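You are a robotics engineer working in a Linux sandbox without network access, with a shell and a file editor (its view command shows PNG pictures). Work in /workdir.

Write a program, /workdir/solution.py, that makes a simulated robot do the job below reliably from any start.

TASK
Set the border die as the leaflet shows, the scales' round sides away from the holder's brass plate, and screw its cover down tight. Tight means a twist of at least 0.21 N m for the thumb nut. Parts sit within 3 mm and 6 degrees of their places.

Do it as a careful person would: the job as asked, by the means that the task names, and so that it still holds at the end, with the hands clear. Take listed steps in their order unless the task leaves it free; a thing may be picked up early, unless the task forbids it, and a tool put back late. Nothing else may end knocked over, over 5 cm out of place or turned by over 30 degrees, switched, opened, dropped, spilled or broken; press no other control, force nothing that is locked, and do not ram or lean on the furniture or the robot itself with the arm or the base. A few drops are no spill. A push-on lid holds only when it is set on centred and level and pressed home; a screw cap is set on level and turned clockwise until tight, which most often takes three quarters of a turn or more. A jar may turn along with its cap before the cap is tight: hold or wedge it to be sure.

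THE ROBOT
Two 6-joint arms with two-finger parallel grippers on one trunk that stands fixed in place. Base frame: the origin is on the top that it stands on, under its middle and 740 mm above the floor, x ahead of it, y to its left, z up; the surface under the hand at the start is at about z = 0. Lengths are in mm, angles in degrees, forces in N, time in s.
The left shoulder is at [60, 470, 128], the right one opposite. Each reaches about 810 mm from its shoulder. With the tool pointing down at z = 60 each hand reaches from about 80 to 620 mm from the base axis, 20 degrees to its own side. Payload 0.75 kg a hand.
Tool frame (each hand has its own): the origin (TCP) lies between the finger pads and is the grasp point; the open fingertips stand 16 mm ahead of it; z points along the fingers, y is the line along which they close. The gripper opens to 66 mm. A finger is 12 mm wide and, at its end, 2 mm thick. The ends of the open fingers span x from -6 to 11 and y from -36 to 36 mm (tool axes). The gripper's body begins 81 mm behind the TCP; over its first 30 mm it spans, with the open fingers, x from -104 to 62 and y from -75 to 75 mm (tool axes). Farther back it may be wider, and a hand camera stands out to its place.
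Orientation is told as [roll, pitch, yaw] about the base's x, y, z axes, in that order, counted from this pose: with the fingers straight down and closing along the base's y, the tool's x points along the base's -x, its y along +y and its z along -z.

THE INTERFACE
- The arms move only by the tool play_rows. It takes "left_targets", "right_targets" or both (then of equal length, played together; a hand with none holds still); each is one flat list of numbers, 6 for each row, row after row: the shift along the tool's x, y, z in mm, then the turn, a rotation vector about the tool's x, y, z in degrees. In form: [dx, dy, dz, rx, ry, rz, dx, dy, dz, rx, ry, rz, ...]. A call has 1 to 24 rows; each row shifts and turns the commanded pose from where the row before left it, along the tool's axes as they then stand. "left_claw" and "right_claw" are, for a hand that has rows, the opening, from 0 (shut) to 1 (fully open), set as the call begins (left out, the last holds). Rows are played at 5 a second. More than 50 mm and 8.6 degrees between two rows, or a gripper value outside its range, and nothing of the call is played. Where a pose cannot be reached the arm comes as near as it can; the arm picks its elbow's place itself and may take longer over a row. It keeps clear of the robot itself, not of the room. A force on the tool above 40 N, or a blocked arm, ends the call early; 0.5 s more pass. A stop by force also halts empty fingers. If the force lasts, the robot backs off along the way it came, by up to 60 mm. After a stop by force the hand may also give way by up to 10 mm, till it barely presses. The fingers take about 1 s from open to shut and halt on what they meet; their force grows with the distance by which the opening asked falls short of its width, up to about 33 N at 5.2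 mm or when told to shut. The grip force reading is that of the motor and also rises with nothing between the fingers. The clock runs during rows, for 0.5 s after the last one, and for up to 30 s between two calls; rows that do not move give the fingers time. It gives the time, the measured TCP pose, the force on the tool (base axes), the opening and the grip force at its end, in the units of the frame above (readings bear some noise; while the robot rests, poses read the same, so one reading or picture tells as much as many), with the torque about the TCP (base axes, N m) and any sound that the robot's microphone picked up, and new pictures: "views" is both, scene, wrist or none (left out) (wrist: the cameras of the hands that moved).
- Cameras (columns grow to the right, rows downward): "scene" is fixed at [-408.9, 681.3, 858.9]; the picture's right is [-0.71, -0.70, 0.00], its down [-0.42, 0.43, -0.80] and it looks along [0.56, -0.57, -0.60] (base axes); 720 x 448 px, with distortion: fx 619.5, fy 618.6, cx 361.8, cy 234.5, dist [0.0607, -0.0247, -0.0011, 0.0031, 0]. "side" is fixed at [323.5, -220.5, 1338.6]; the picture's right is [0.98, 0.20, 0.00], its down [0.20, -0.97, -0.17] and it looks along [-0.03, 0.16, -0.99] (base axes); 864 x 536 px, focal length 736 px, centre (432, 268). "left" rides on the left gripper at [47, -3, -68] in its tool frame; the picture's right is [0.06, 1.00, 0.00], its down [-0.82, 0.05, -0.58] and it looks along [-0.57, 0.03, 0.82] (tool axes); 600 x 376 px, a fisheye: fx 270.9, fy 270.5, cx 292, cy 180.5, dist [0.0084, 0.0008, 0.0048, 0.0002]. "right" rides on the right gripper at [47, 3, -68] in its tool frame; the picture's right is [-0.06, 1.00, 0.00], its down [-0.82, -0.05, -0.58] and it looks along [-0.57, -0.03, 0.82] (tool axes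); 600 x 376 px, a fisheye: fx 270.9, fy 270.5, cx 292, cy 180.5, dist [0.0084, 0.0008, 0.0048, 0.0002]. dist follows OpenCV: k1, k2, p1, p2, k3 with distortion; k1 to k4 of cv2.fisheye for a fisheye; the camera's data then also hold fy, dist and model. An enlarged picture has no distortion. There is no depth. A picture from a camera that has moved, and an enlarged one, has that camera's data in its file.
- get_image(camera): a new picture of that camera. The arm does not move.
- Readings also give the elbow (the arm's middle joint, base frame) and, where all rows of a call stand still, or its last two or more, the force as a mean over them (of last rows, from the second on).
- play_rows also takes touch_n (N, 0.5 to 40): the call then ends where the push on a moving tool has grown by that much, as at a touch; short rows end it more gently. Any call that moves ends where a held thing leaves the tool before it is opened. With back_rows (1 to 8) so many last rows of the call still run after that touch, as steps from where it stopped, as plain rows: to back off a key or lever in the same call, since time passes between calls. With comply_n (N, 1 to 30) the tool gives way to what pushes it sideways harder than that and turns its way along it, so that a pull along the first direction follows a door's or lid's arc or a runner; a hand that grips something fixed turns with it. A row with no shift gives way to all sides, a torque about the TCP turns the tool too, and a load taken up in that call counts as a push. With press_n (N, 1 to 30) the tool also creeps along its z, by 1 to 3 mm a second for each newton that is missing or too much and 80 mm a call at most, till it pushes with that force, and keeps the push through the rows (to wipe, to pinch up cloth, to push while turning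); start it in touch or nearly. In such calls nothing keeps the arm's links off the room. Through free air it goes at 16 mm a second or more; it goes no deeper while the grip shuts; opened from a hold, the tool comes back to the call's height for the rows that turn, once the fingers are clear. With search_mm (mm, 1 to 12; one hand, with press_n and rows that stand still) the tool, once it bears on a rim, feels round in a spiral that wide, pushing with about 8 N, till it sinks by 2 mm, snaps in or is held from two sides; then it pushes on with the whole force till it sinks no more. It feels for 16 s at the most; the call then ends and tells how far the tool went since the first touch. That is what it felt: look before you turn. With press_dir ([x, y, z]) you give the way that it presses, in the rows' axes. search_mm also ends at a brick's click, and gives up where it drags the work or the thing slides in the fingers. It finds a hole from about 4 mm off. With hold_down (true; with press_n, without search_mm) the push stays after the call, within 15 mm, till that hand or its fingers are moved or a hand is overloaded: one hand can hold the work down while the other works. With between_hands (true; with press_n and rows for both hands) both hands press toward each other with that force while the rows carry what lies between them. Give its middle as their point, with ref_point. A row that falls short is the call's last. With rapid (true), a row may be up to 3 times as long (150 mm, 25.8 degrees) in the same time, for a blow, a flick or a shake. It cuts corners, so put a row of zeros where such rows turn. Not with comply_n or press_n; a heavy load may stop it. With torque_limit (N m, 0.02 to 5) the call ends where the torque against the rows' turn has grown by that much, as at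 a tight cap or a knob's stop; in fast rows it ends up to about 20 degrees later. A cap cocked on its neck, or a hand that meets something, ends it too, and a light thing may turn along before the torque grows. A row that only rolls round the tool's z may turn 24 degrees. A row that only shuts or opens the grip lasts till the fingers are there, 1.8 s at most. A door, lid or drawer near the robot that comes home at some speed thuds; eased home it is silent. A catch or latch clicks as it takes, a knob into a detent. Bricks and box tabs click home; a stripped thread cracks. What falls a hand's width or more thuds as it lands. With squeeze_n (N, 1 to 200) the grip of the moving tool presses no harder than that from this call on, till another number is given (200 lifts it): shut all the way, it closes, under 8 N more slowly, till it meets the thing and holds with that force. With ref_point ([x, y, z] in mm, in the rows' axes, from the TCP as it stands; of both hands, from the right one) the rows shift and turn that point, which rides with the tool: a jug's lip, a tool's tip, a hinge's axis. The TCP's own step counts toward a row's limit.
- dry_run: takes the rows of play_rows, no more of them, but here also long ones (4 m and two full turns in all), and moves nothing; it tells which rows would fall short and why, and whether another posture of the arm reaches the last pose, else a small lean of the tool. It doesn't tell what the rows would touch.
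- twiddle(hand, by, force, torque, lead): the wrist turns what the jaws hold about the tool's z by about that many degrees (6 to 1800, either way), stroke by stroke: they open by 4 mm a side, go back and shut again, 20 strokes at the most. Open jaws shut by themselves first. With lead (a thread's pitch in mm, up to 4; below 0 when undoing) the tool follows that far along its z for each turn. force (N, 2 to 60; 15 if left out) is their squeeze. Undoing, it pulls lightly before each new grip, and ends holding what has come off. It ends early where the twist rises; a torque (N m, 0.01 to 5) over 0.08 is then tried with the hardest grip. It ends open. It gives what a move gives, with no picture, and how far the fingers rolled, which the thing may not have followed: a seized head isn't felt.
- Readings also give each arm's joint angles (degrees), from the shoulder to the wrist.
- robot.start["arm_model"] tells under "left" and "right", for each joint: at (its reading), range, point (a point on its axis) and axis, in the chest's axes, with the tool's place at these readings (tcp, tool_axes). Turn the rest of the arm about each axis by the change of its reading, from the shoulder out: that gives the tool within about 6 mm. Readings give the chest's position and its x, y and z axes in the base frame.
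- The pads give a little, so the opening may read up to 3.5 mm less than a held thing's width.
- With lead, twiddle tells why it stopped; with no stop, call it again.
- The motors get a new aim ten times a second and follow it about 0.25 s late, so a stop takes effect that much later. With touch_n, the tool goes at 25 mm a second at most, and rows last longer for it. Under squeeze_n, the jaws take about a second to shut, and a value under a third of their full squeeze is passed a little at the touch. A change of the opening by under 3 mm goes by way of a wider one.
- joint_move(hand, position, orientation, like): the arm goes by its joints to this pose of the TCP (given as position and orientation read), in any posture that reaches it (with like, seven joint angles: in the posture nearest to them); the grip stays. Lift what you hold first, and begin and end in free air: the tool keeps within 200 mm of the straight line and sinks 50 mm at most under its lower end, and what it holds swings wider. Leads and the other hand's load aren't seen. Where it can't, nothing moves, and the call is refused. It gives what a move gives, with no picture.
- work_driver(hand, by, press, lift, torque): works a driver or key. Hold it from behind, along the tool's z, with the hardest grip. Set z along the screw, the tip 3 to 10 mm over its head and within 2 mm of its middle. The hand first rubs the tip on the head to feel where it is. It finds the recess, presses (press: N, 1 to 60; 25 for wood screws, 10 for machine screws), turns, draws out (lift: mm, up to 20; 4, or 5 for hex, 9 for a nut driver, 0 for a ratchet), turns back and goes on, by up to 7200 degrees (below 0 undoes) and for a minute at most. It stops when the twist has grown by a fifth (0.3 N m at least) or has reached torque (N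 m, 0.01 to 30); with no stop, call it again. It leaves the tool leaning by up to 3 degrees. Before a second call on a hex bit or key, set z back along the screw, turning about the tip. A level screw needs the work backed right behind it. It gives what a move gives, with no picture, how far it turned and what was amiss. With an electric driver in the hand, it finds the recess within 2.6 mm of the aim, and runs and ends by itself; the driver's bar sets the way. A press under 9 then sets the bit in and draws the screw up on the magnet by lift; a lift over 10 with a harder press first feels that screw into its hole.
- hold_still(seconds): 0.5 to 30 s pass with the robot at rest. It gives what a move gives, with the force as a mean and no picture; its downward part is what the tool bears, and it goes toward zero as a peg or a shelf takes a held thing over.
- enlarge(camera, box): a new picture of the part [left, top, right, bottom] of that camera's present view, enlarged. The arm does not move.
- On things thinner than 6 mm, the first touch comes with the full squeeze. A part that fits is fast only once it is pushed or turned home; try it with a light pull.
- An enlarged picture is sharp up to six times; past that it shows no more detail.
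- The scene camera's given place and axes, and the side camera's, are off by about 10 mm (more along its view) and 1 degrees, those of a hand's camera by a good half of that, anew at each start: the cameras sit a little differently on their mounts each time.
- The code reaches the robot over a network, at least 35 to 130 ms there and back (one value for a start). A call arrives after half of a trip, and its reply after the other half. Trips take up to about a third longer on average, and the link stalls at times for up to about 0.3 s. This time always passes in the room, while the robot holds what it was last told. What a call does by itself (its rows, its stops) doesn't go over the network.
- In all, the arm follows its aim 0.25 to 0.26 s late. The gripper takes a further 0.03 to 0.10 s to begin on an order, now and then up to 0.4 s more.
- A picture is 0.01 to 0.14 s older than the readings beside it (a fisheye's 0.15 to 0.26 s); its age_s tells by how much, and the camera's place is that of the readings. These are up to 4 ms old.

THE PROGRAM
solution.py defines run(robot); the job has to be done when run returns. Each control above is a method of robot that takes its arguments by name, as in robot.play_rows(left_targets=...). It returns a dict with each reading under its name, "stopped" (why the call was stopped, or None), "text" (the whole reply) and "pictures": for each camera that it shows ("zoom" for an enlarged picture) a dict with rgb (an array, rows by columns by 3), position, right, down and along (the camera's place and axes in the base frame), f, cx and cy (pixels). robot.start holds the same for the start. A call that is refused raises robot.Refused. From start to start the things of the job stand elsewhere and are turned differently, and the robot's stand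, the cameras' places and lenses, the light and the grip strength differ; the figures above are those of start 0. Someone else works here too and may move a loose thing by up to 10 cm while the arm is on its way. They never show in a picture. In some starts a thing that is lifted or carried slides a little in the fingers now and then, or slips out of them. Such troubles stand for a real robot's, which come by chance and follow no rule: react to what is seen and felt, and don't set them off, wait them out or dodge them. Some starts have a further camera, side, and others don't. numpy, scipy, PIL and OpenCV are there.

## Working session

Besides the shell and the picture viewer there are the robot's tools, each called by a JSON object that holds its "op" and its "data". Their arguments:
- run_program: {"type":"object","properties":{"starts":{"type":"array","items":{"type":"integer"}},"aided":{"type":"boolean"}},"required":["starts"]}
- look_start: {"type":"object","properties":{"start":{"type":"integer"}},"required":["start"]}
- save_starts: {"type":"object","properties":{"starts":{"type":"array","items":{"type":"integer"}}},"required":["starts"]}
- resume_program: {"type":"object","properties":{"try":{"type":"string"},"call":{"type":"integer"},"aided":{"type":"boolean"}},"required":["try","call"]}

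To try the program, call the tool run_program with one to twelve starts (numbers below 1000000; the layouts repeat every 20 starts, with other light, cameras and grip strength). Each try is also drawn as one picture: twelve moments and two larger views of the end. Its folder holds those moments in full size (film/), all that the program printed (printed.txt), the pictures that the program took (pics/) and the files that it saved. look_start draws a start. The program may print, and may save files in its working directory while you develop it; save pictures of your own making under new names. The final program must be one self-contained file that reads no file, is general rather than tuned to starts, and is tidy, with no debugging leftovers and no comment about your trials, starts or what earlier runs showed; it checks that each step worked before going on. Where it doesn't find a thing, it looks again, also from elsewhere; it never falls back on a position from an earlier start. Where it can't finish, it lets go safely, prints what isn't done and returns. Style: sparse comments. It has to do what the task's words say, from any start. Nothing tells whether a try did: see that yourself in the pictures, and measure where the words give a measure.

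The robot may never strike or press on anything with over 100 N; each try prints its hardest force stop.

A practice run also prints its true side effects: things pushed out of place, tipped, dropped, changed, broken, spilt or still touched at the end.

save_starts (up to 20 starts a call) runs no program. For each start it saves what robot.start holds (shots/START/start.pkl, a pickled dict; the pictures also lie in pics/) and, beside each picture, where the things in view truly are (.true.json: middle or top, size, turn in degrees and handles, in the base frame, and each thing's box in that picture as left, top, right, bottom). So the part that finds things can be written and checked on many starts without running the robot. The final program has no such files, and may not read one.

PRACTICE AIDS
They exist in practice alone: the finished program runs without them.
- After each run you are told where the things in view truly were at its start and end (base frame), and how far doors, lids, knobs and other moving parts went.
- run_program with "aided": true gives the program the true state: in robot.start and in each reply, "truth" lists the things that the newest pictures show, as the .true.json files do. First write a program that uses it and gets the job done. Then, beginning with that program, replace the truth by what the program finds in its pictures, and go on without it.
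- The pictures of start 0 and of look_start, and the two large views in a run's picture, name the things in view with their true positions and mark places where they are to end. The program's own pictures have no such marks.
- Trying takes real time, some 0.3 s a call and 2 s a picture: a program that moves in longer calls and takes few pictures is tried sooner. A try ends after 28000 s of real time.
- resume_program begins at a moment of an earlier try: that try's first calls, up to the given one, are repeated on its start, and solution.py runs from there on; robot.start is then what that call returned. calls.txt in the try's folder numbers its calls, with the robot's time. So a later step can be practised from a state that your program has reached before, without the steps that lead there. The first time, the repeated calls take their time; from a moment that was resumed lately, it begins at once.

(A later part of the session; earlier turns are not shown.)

```bash
cd /workdir && wc -l src/*.py && cat src/p6.py
```

```text
  295 src/p1.py
  203 src/p2.py
  212 src/p3.py
  267 src/p4.py
  163 src/p5.py
  499 src/p6.py
 1639 total


# ---------------------------------------------------------------- the job

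def grid(*axes):
    return np.stack(np.meshgrid(*axes), -1).reshape(-1, len(axes))


# Starts for the fit of a part in the fingers, round after round: along x, along z, degrees about y.
NUDGES = grid([0], [0, 5], [0]), grid([0], [0, 5], [-25, -15, -7, 7, 15, 25]), grid([0], [0], [-8, 0, 8])
COVER_NUDGES = grid([-6, -3, 0, 3, 6], [-1, 2.5, 6], [-5, 0, 5]), grid([-3, 0, 3], [-1.5, 0, 1.5], [-1.5, 0, 1.5])
STROKE = 165 * DEG  # the wrist turns a nut from this angle to its opposite
TWISTS = (0.34, 0.28, 0.23)  # N m; the lower ones are for a grip that slips sooner


class Job:
    def __init__(self, robot):
        self.robot, self.scene, self.sightings = robot, Scene(), []
        self.arms = [Arm(robot, "left"), Arm(robot, "right")]
        self.out = list(self.arms)  # the arms that are not parked
        self.arm, self.part, self.held = self.arms[0], None, None  # the working arm, its load and its hold on it
        self.nuts = {}

    # ------------------------------------------------------------ getting about

    def travel(self, arm, goal, claw=None):
        for other in [a for a in self.out if a is not arm]:
            self.park(other)
        self.arm, self.out = arm, [arm]
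        self.go(arm, goal, claw)

    def park(self, arm):
        self.go(arm, arm.ik(pose([290, 420 * arm.side, 270], DOWN)), claw=66)
        self.out = [a for a in self.out if a is not arm]

    def go(self, arm, goal, claw=None):
        """Takes the lowest way to a posture that keeps the hand and its load clear of all things."""
        if goal is None:
            raise Trouble("a pose is out of reach")
        if not arm.synced:
            arm.sync()
        points, solids = hand_points(max(arm.width, claw or 0)), self.scene.obstacles(without=self.part)
        if self.part:
            points = np.r_[points, apply(self.held, self.part.shape.table[::3, :3])]

        def gap(q):
            return clearance(solids, apply(arm.fk(q), points))

        def shortfall(path):
            legs = list(zip([arm.q, *path], path))
            wanted = min(gap(arm.q), 20) - 2, 18, min(gap(goal), 20) - 2
            return max(min(wanted[0] + 60 * t * (k > 0) + 99 * (k > 1), wanted[1],
                           wanted[2] + 60 * (1 - t) * (k < len(legs) - 1) + 99 * (k < len(legs) - 2))
                       - gap(a + (b - a) * t) for k, (a, b) in enumerate(legs)
                       for t in np.linspace(0, 1, int(abs(b - a).max() / (4 * DEG)) + 3)[1:])

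        ends = [(q, apply(arm.fk(q), points)[:, 2].min()) for q in (arm.q, goal)]
        heights = [0] * int(norm(arm.fk(goal)[:2, 3] - arm.pose[:2, 3]) < 30) + [76, 92, 110, 140, 180]
        paths = [[arm.raised(q, height - z) for q, z in ends] + [goal] for height in heights]
        paths += [[p[0], arm.ik(pose([230, 250 * arm.side, 240], DOWN)), *p[1:]] for p in paths[-5::2]]
        path = next((p for p in paths if shortfall(p) <= 0), None) or min(paths, key=shortfall)
        log("  go", arm.name, [i for i, p in enumerate(paths) if p is path], shortfall(path), arm.fk(goal)[:3, 3])
        if arm.follow(path, 25 if self.part else 35, claw=claw):
            raise Trouble("the arm met something on its way")

    def vantage(self, arm, point, distance, yaw=0.0, lean=(0, 0)):
        """Joint angles from which the camera sees a point just above the fingertips."""
        outward, solids = unit((point - arm.pivots[1]) * [1, 1, 0]), self.scene.obstacles()
        ways = [(extra, spin) for extra in (0, 8, 16, 24, 32) for spin in (0, 20, -20, 45, -45, 90, -90, 180)]
        for extra, spin in sorted(ways, key=lambda w: w[0] + abs(w[1]) / 2):
            R = rot(np.cross(outward, EZ) * extra * DEG) @ rot([*lean, 0]) @ rot((yaw + spin * DEG) * EZ) @ DOWN
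            T = pose(point - R @ (arm.mount[:3, 3] + [-0.03 * distance, 0, distance]), R)
            q = arm.ik(T)
            if q is not None and clearance(solids, apply(T, hand_points(66))) > 15:
                return q
        return None

    def look_from(self, arm, q, box=WIDE):
        self.travel(arm, q, claw=66)
        return arm.picture(box)

    # ------------------------------------------------------------ calibration

    def find_mount(self, arm):
        """Where the camera really sits, from its view of the open fingers."""
        view, fingers = arm.picture(WHOLE, masked=False), finger_shape(arm.width)
        given = inv(arm.given_mount)
        tries = sorted((view.slide(fingers, shift(z=z) @ given, 70) for z in range(-18, 19, 2)), key=lambda s: -s[0])
        fits = [view.fit(fingers, T, spread(8, 0.6), expected=given) for _, T in tries[:3]]
        T, quality, _ = max(fits, key=lambda f: f[1])
        log("mount", arm.name, quality, inv(T)[:3, 3])
        if quality > 0.7:
            arm.mount = arm.finger_mount = inv(T)
        return quality > 0.7

    def calibrate_arm(self, arm):
        scene, mounted, seen = self.scene, False, None
        for x, y in ((300, 70), (320, 0), (240, 140), (380, 180), (220, 0), (300, 260)):
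            self.travel(arm, self.vantage(arm, np.array([x, y * arm.side, 30]), 250), claw=66)
            mounted = mounted or self.find_mount(arm)
            view = arm.picture(WIDE)
            seen = scene.search_holder(view) if mounted else None
            if seen:
                break
        if not seen:
            raise Trouble("the holder was not found")
        board = view.colour(apply(seen[0], [[x, y, 0] for x in (-60, -45, 45, 60) for y in range(-110, 111, 20)]))
        arm.gains = BOARD_COLOUR / board / (BOARD_COLOUR / board).max()
        if scene.holder is None:
            scene.holder = level(view.pose @ seen[0])
        self.sight(view, seen)
        for y, distance, yaw, lean in ((20, 200, 25, (0, 0)), (30, 160, -50, (0, 14)), (40, 150, -10, (-16, -12)),
                                       (10, 190, 60, (10, -18)), (30, 150, 95, (0, 0))):
            point = apply(scene.holder, [0, y * arm.side, RIM])
            q = self.vantage(arm, point, distance, yaw * DEG, np.array(lean) * [arm.side, 1] * DEG)
            if q is not None:
                view = self.look_from(arm, q, WIDE if distance < 170 else MIDDLE)
                self.sight(view, scene.track_holder(view, 30, spread(10, 3)) or scene.search_holder(view))

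    def sight(self, view, seen):
        if seen:
            self.sightings.append((view.arm, view.read, *seen))
            self.scene.holder = calibrate(self.arms, self.sightings, self.scene.holder)

    # ------------------------------------------------------------ finding the parts

    def survey(self):
        """Looks the bench over until all loose parts are found, or no view is left."""
        scene, views = self.scene, []
        for spots, distance, yaw in ((((390, 70), (215, 70), (215, 240), (405, 240)), 270, 0),
                                     (((440, 130), (300, 30), (150, 30), (140, 200), (300, 330), (460, 350)), 230, 30),
                                     (((450, 40), (330, 160), (130, 120), (130, 340), (300, 450)), 230, -40)):
            for arm in sorted(self.arms, key=lambda a: a not in self.out):
                for x, y in spots:
                    point = np.array([x, y * arm.side + np.clip(scene.holder[1, 3], -70, 70), 20])
                    q = self.vantage(arm, point, distance, yaw * arm.side * DEG)
                    if q is not None:
                        views.append(self.look_from(arm, q))
                        keep("survey", vdump(views[-1]))
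            self.locate_holder(min(views, key=lambda v: norm(v.project(scene.holder[:3, 3]) - [300, 200])), strict=False)
            if scene.board is None:
                scene.map_out(views)
            missing = scene.take_stock(views)
            if not missing:
                return
            log("missing", missing)
        if scene.ghosts:
            scene.ghosts = []
            scene.take_stock(views)

    def locate_holder(self, view, strict=True):
        """The holder's pose as this view has it."""
        seen = self.scene.track_holder(view, 12, spread([10, 10, 1], [0.5, 0.5, 3])) or self.scene.search_holder(view)
        if seen:
            log("  holder", untwist(inv(self.scene.holder) @ view.pose @ seen[0]) / [1, 1, 1, DEG, DEG, DEG])
            self.scene.move_holder(level(view.pose @ seen[0]))
        elif strict:
            raise Trouble("the holder is not where it was")
        return self.scene.holder

    def look_at(self, arm, part):
        """Takes a close look at a loose part and corrects its pose."""
        scene = self.scene
        found = scene.find(arm.picture(WIDE if part.kind == "cover" else MIDDLE), part.kind, part.middle)
        found = [p for p in found if p.quality > LEAST.get(part.kind, 0.7) - 0.1 and not any(
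            norm(p.middle - other.middle) < min(15, norm(p.middle - part.middle)) for other in scene.parts)]
        if not found:
            scene.ghosts.append((part.kind, part.middle))
            raise Trouble(f"the {part.kind} part is not where it was")
        best = max(found, key=lambda p: p.quality - norm(p.middle - part.middle) / 300)
        log("  look", part.kind, best.quality, best.middle - part.middle, tilt(best.pose) / DEG, heading(best.pose) / DEG)
        part.pose = best.pose

    # ------------------------------------------------------------ handling

    def in_hand(self, part, held, view=None):
        """The part's pose in the tool's frame, as the camera sees it now; None if it is not there."""
        arm, long, fits = self.arm, part.kind == "cover", []
        view = view or arm.picture(WIDE if long else NEAR)
        scale = view.f / apply(inv(arm.mount) @ held, part.shape.middle)[2]
        best = held
        for nudges in COVER_NUDGES if long else NUDGES:
            best, prior = clamped(part, best) if part is self.part else (best, spread(3, 3))
            for x, z, lean in nudges:
                start = inv(arm.mount) @ PADS @ shift(x, 0, z) @ turn(lean * DEG * EY) @ inv(PADS) @ best
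                T = start if long else view.slide(part.shape, start, int(4 * scale))[1]
                T, quality, _ = view.fit(part.shape, T, prior, np.r_[reaches(scale), 1], expected=start)
                if part.kind in HUES:
                    quality = np.sqrt(quality * view.paint(part.kind, T))
                    T = shift(*-0.015 * apply(T, part.shape.middle)) @ T  # shiny, rounded edges show a die too small
                change = untwist(inv(PADS) @ arm.mount @ T @ inv(held) @ PADS)
                fits.append((quality - abs(change[0]) / 100 - abs(change[4]) / (140 * DEG), arm.mount @ T))
            quality, best = max(fits, key=lambda f: f[0])
            if quality > 0.8 and not long:
                break
        log("  held", quality, len(fits), untwist(inv(PADS) @ best @ inv(held) @ PADS) / [1, 1, 1, DEG, DEG, DEG], apply(best, part.shape.middle))
        return best if quality > (0.5 if part.kind in HUES else 0.4) else None

    def check_hold(self, view=None):
        arm, part = self.arm, self.part
        held = self.in_hand(part, self.held, view) if self.gripping() else None
        if held is None:
            raise Trouble(f"the {part.kind} part does not sit in the fingers as it should")
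        self.held, part.pose = held, arm.pose @ held

    def gripping(self):
        return self.part and self.arm.width > GRIPS[self.part.kind][0].width - 5

    def approach(self, part, goals):
        """Plans a move and brings the hand to its standoff, looking and planning anew until the two agree."""
        for looks in range(5):
            move = Planner(self.scene, self.arms, part, goals).best()
            log("plan", part.kind, move.arm.name, move.cost, move.grip.lean, move.final, move.target[:3, 3], tilt(move.target) / DEG)
            standoff = part.pose @ move.grip.pose @ shift(z=-STANDOFF)
            way = untwist(inv(move.arm.pose) @ standoff)
            if looks and norm(way[:3]) < 35 and norm(way[3:]) < 20 * DEG:
                return move
            self.travel(move.arm, move.arm.ik(standoff), claw=move.grip.width + 24)
            self.look_at(move.arm, part)
        raise Trouble(f"the {part.kind} part looks different from every side")

    def pick(self, part, grip):
        arm, tool = self.arm, part.pose @ grip.pose
        arm.glide([tool @ shift(z=-32)], 12, 0.5, claw=grip.width + 13)
        arm.settle(tool @ shift(z=-32), 2.0, 3.0)
        arm.glide([tool], 8, 0.5, touch_n=8)
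        if norm(arm.pose[:3, 3] - tool[:3, 3]) > 7:
            raise Trouble("the fingers met something on the way to a part")
        for _ in range(2):
            arm.settle(tool, 0.7 if grip.final and part.kind == "nut" else 1.5, 1.5)
            held = self.in_hand(part, inv(arm.pose) @ part.pose)
            if held is None:
                raise Trouble(f"the {part.kind} part is not between the fingers")
            error = apply(arm.pose @ held, part.shape.middle) - part.middle
            part.pose = shift(*error) @ part.pose
            tool = part.pose @ grip.pose
            if norm(error) < 1.5:
                break
        arm.grip(0)
        log("  grip", arm.width, arm.reply[arm.name + "_gripper_force"])
        if not -4.5 < arm.width - grip.width < 3:
            raise Trouble(f"the {part.kind} part was not gripped squarely")
        self.part, self.held = part, inv(arm.pose) @ part.pose
        self.held[1, 3] -= apply(self.held, grip.pose[:3, 3])[1]
        arm.glide([shift(z=30) @ arm.pose], 10, 1.0)
        self.check_hold()

    def release(self, room=14):
        arm, self.part = self.arm, None
        arm.grip(min(arm.width + room, 66))
        self.back_off(arm.pose @ shift(z=-STANDOFF + 4))

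    def back_off(self, goal):
        arm = self.arm
        if arm.solve(goal, arm.q) is None:
            arm.follow([arm.raised(arm.q, 40)], 10, 0.0)
        else:
            arm.glide([goal], 10)

    def holding(self, where):
        """The tool's pose that brings the held part to a pose."""
        return where @ inv(self.held)

    def set_down(self, target):
        arm, part = self.arm, self.part
        self.travel(arm, arm.ik(self.holding(shift(z=28) @ target)))
        held = self.in_hand(part, self.held) if self.gripping() else None
        self.held = self.held if held is None else held
        arm.glide([self.holding(shift(z=8) @ target)], 8, 0.5)
        arm.settle(self.holding(shift(z=8) @ target), 3.0, 2.0)
        arm.glide([self.holding(shift(z=-3) @ target)], 3)
        log("  down", untwist(inv(target) @ arm.pose @ self.held) / [1, 1, 1, DEG, DEG, DEG])
        part.pose = Part(part.kind, arm.pose @ self.held, 1).pose
        self.release()

    def put_away(self):
        """Frees the working hand: what it still holds is set down on a free spot."""
        arm = self.arm
        if not self.gripping():
            self.release(12 * (arm.reply[arm.name + "_gripper_force"] > 3))
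            return
        self.back_off(shift(z=max(5, 80 - self.part.middle[2])) @ arm.pose)
        self.set_down(Planner(self.scene, self.arms, self.part, [arm.pose @ self.held]).refuge(arm, self.held))

    def fetch(self, kind, place, turns):
        """Picks up a part with a grip that can take it to its place; returns that place, turned to suit."""
        scene = self.scene
        goals = [scene.holder @ place @ turn(a * DEG * EZ) for a in turns]
        loose = [p for p in scene.parts if p.kind == kind and p.place is None]
        if not loose:
            raise Trouble(f"no {kind} part was found")
        part = min(loose, key=lambda p: norm(p.middle - goals[0][:3, 3]))
        for _ in range(5):
            move = self.approach(part, goals)
            self.pick(part, move.grip)
            if move.final:
                return inv(scene.holder) @ move.target
            self.set_down(move.target)
        raise Trouble(f"the {kind} part could not be stood up within reach")

    # ------------------------------------------------------------ assembling

    def at(self, local):
        """The tool's pose that brings the held part to a pose in the holder's frame."""
        return self.holding(self.scene.holder @ local)

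    def depth(self, local):
        """How far the held part is below a pose in the holder's frame."""
        error = untwist(inv(self.scene.holder @ local) @ self.arm.pose @ self.held)
        log("  depth", error / [1, 1, 1, DEG, DEG, DEG], self.arm.reply[self.arm.name + "_force"])
        return (self.scene.holder @ local)[2, 3] - (self.arm.pose @ self.held)[2, 3]

    def hover(self, local):
        """Takes the held part to a pose over the holder, and measures both anew."""
        arm, scene = self.arm, self.scene
        for _ in range(3):
            before = scene.holder
            if self.at(local)[2, 2] > -np.cos(38 * DEG):
                raise Trouble(f"the {self.part.kind} part has turned in the fingers")
            self.travel(arm, arm.ik(self.at(local)))
            view = arm.picture(WIDE)
            self.check_hold(view if self.part.kind == "cover" else None)
            self.locate_holder(view)
            if norm(apply(scene.holder, local[:3, 3]) - apply(before, local[:3, 3])) < 8:
                return
        raise Trouble("the holder does not stay in its place")

    def slip_in(self, place, corner):
        """Sinks one corner of a leaning die into the pocket, slides it into the pocket's corner and stands it up."""
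        arm, floor = self.arm, RIM - POCKET_FLOOR

        def leaning(beyond, depth, lean):
            return (shift(*place[:3, 3] + (10 + beyond) * corner + (floor - depth) * EZ)
                    @ turn(np.cross(EZ, corner) * lean * DEG) @ pose(-10 * corner, place[:3, :3]))

        self.hover(leaning(-3.5, -8, 11))
        arm.settle(self.at(leaning(-3.5, -4, 11)), 1.5, 2.0, self.held[:3, 3], 4)
        arm.glide([self.at(leaning(-3.5, 3.5, 11))], 3)
        self.depth(leaning(0, 0, 11))
        arm.glide([self.at(leaning(4, 5, 11))], 1.5)
        self.depth(leaning(0, 0, 11))
        arm.glide([self.at(leaning(3, 8, 9)), self.at(leaning(1.5, 10.5, 5))], 2)
        if self.depth(leaning(0, 5, 5)) > 0:
            arm.glide([self.at(leaning(0.5, floor, 1.5)), self.at(leaning(0, floor + 3.5, 0))], 2)
            if self.depth(place) > -2.5:
                return True
        arm.glide([shift(z=self.depth(place) + floor + 8) @ arm.pose], 6)
        return False

    def feel_on(self, top, swing):
        """Slides the held part lightly round on the studs' tops until it sinks over them."""
        arm = self.arm
        arm.settle(self.at(shift(z=3) @ top), 0.7, 1.5, self.held[:3, 3], 6)
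        for reach in (0, 2.5, 4):
            self.circle(top, [2.5] * (40 if reach else 1), reach, swing)
            arm.glide([self.at(shift(z=-11) @ top)], 2)
            if self.depth(top) > 5.2:
                return True
            arm.glide([self.at(shift(z=2) @ top)], 4)
        arm.glide([self.at(shift(z=10) @ top)], 6)
        return False

    def circle(self, top, depths, reach, swing):
        """Moves the held part along a spiral that widens and closes again, swinging it a little too."""
        t = (np.arange(len(depths)) + 1) / len(depths)
        self.arm.glide([self.at(shift(r * np.cos(k * 0.6), r * np.sin(k * 0.6), -depth) @ top
                                @ turn(swing * r * np.sin(k * 0.95) * EZ))
                        for k, (r, depth) in enumerate(zip(reach * np.minimum(t / 0.85, (1 - t) / 0.15), depths))], 4)

    def leave(self, place, room=14):
        """Lets the part go at its place, and checks by sight that it sits there."""
        part, scene = self.part, self.scene
        part.place, part.pose = place, scene.holder @ place
        self.release(room)
        view = self.arm.picture(WIDE)
        self.locate_holder(view)
        if not scene.sits(view, part):
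            part.place = None
            raise Trouble(f"the {part.kind} part does not sit in its place")

    def set_die(self, pocket):
        kind = ORDER[pocket]
        place = self.fetch(kind, shift(0, POCKETS[pocket], POCKET_FLOOR), [0] if kind == "red" else range(0, 360, 90))
        lean = -self.at(place)[:3, 2] + 0.1 * unit(self.at(place)[:3, 3] - self.arm.pivots[1])
        ways = sorted(corners(square(2), 0), key=lambda corner: lean @ self.scene.holder[:3, :3] @ corner)
        if not any(self.slip_in(place, ways[k]) for k in (0, 1, 0, 2)):
            raise Trouble(f"the {kind} die did not go into its pocket")
        self.leave(place)

    def set_cover(self):
        place = self.fetch("cover", shift(z=POCKET_FLOOR + SHOULDER), (0, 180))
        top = shift(z=STUD_TOP - place[2, 3]) @ place
        checkpoint(self, "cover", place)
        for _ in range(3):
            self.hover(shift(-48, 0, 10) @ top)
            self.arm.glide([self.at(shift(z=8) @ top)], 10, 0.5)
            if self.feel_on(top, 0.25 * DEG):
                break
        else:
            raise Trouble("the cover did not go onto the studs")
        self.circle(top, np.linspace(11, STUD_TOP - place[2, 3] + 3, 12), 1.0, 0.25 * DEG)
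        self.depth(place)
        self.leave(place)

    def set_nut(self, stud):
        place = self.fetch("nut", shift(0, STUDS[stud], NUT_SEAT + THREAD), range(0, 360, 30))
        arm, nut, top = self.arm, self.part, shift(z=STUD_TOP - place[2, 3]) @ place
        checkpoint(self, "nut%d" % stud, place)
        for _ in range(3):
            self.hover(shift(z=9) @ top)
            if self.feel_on(top, 0):
                break
        else:
            raise Trouble("a nut did not go onto its stud")
        arm.glide([self.at(shift(z=-2) @ place)], 2)
        self.depth(place)
        self.leave(place, 11)
        self.nuts[stud] = nut, arm, place

    def around(self, nut):
        """The tool's pose for turning a nut that is on its stud."""
        return pose(nut.pose[:3, 3] + (NUT_TOP + 6) * EZ, rot(heading(self.arm.pose @ pose(R=DOWN)) * EZ) @ DOWN)

    def reach_for(self, stud):
        """Brings the open fingers down around a nut."""
        nut, arm, place = self.nuts[stud]
        for _ in range(4):
            inward = unit((self.scene.holder[:3, 3] - nut.pose[:3, 3]) * [1, 1, 0])
            above = pose(nut.pose[:3, 3] + (NUT_TOP + 50) * EZ, np.c_[inward, np.cross(inward, EZ), -EZ])
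            if norm(arm.pose[:3, 3] - above[:3, 3]) > 12:
                self.travel(arm, arm.ik(above), claw=41)
            before = nut.middle
            self.locate_holder(arm.picture(WIDE))
            if norm(nut.middle - before) < 8:
                break
        arm.glide([shift(z=15) @ self.around(nut)], 10, 0.5, claw=41)
        arm.settle(shift(z=15) @ self.around(nut), 2.0, 2.5)
        arm.glide([self.around(nut)], 5, 0.5)
        return nut, arm

    def run_down(self, stud):
        """Screws a nut down to just above the cover, which would tip if it were pressed at one end alone."""
        nut, arm = self.reach_for(stud)
        for _ in range(10):
            left = (nut.place[2, 3] - NUT_SEAT - 0.3) / PITCH * 2 * np.pi
            if left < 20 * DEG:
                break
            arm.roll(STROKE, 23 * DEG)
            arm.settle(self.around(nut), 1.3, 1.2, rounds=3)
            arm.play([arm.aim] * 2, claw=0, squeeze_n=14)
            if abs(arm.width - GRIPS["nut"][0].width) > 3:
                raise Trouble("a nut is not between the fingers")
            stopped = arm.roll(STROKE - min(left, 2 * STROKE), 16 * DEG, torque_limit=0.14)
            nut.place = shift(z=-PITCH * (STROKE - 5 * DEG - arm.read[5]) / (2 * np.pi)) @ nut.place
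            nut.pose = self.scene.holder @ nut.place
            log("  stroke", nut.place[2, 3], arm.pose[:3, 3] - self.around(nut)[:3, 3], arm.reply[arm.name + "_torque"])
            arm.play([arm.aim] * 2, claw=41, squeeze_n=200)
            if stopped:
                arm.sync()
        self.withdraw()

    def withdraw(self):
        self.arm.glide([shift(z=40) @ self.arm.pose], 10)

    def tighten(self, stud):
        nut, arm = self.reach_for(stud)
        for twist_ in (TWISTS[0], *TWISTS):
            arm.roll(60 * DEG, 23 * DEG)
            arm.settle(self.around(nut), 1.0, 1.2, rounds=3)
            reply = arm.note(self.robot.twiddle(hand=arm.name, by=270, force=33, torque=twist_, lead=PITCH))
            log("  twiddle", twist_, reply["fingers rolled"], reply["strokes"], reply["stopped"], arm.pose[:3, 3] - self.around(nut)[:3, 3])
            arm.aim = arm.read - arm.sag
            arm.sync()
            if "rose to the torque" in (reply["stopped"] or ""):
                break
        else:
            raise Trouble("a nut could not be made tight")
        nut.place = shift(0, STUDS[stud], NUT_SEAT)
        self.withdraw()

    def prepare(self):
        for arm in self.arms:
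            self.park(arm)
            arm.measure_friction()
        for arm in self.arms:
            self.calibrate_arm(arm)
        log("calibrated", [a.offset / DEG for a in self.arms], self.scene.holder[:3, 3])
        self.survey()

    def attempt(self, step, *arguments):
        for tries_left in range(5, -1, -1):
            try:
                return step(*arguments)
            except Trouble as trouble:
                log("TROUBLE", trouble)
                if not tries_left:
                    raise
            self.put_away()
            self.survey()
```

```bash
cd /workdir && cat dev/x8.py dev/x4.py dev/hook.py build.sh
```

```text
def tn(r):
    return [(t['name'][:4],t['centre'][2],t['yaw'],t['tilt'],t['foot_top_z']) if t['name']!='die holder' else (t['centre'],t['yaw']) for t in r.get('truth',[]) if t['name'] in('thumb nut','die holder','slotted cover') and abs(t['centre'][0]-294)<30]
def run(robot):
    robot=Log(robot); robot.n=249
    job,place=restore(robot,'016_start24/ck_nut0_249.pkl'); job.nuts={}
    j5,_=restore(robot,'016_start24/ck_step5_211.pkl')
    job.scene.move_holder(j5.scene.holder)
    job.arm.note(robot.start)
    def see():
        r=robot.enlarge(camera=job.arm.name,box=list(WIDE)); log('   truth',tn(r))
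    fetch=job.fetch; job.fetch=lambda *a: shift(z=THREAD-0.4)@place
    globals()['checkpoint']=lambda *a: None
    job.set_nut(0); job.fetch=fetch; see()
    for s,k in ((job.run_down,0),(job.set_nut,1),(job.run_down,1),(job.tighten,1),(job.tighten,0),(job.tighten,1),(job.tighten,0)):
        log('==',s.__name__,k,job.arm.reply['t']); s(k); see()
def run(robot):
    robot=Log(robot); job=Job(robot); job.prepare(); checkpoint(job,'ready')
    steps=[(job.set_die,k) for k in range(6)]+[(job.set_cover,)]+[(job.set_nut,k) for k in range(2)]
    try:
        for k,s in enumerate(steps):
            job.attempt(*s); checkpoint(job,'step%d'%k)
    except SystemExit: pass


import pickle as _pickle, time as _time
np.set_printoptions(precision=2, suppress=True, linewidth=200)
_LOG = []
def log(*a):
    if not _LOG: _LOG.append(open('log.txt', 'w'))
    print(*[round(float(x), 2) if isinstance(x, (float, np.floating)) else x for x in a], file=_LOG[0], flush=True)
class Log:
    def __init__(s, robot):
        s.r = robot; s.start = robot.start; s.Refused = robot.Refused; s.f = open('log.pkl', 'wb'); s.n = 0; s.put('start', {}, robot.start)
    def put(s, n, kw, r):
        r = dict(r)
        if 'pictures' in r: r['pictures'] = {c: {k: (v if k != 'rgb' else cv2.imencode('.png', v, [cv2.IMWRITE_PNG_COMPRESSION, 1])[1]) for k, v in p.items()} for c, p in r['pictures'].items()}
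        _pickle.dump((n, kw, r), s.f); s.f.flush()
    def __getattr__(s, n):
        def f(**kw):
            r = getattr(s.r, n)(**kw); s.n += 1; s.put(n, kw, r)
            if n == 'enlarge': log('  [pic %d]' % s.n)
            if r.get('stopped'): log('  [%d stopped: %s]' % (s.n, r['stopped']))
            return r
        return f
def keep(name, obj):
    with open(name + '.pkl', 'ab') as f: _pickle.dump(obj, f)
def vdump(v): return (cv2.imencode('.png', v.rgb)[1], v.f, v.centre, v.pose, np.packbits(v.free), v.arm.name, v.read, v.arm.mount, v.arm.width)
def vload(d):
    rgb = cv2.imdecode(d[0], 1); v = View(rgb, d[1], d[2], d[3], np.unpackbits(d[4])[:rgb.shape[0] * rgb.shape[1]].reshape(rgb.shape[:2])); v.hand, v.read, v.mount, v.width = d[5:]; return v
def checkpoint(job, name, extra=None):
    r = job.robot; job.robot = None
    for a in job.arms: a.robot = None; a.reply = {k: v for k, v in a.reply.items() if k not in ('pictures', 'truth')}
    import sys as _sys, types as _types
    m = _sys.modules.setdefault(Job.__module__, _types.ModuleType('x')); m.__dict__.update({k: globals()[k] for k in ('Job', 'Arm', 'Scene', 'Part', 'Shape')})
    with open('ck_%s_%d.pkl' % (name, r.n), 'wb') as f: _pickle.dump((job, extra), f)
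    job.robot = r
    for a in job.arms: a.robot = r
    log('== checkpoint', name, r.n, 'cpu', _time.process_time())
def restore(robot, path):
    import glob as _glob
    class U(_pickle.Unpickler):
        def find_class(s, m, n): return globals()[n] if n in ('Job', 'Arm', 'Scene', 'Part', 'Shape') else super().find_class(m, n)
    job, extra = U(open(_glob.glob('/workdir/runs/' + path)[0], 'rb')).load(); job.robot = robot
    for a in job.arms: a.robot = robot
    for p in job.scene.parts: p.shape = SHAPES[p.kind]
    return job, extra
#!/bin/bash
# build.sh [experiment file]: joins the parts into solution.py
cd /workdir; cat src/p?.py dev/hook.py > dev/sol.py; cat dev/sol.py $1 > solution.py; python3 -m py_compile solution.py
```

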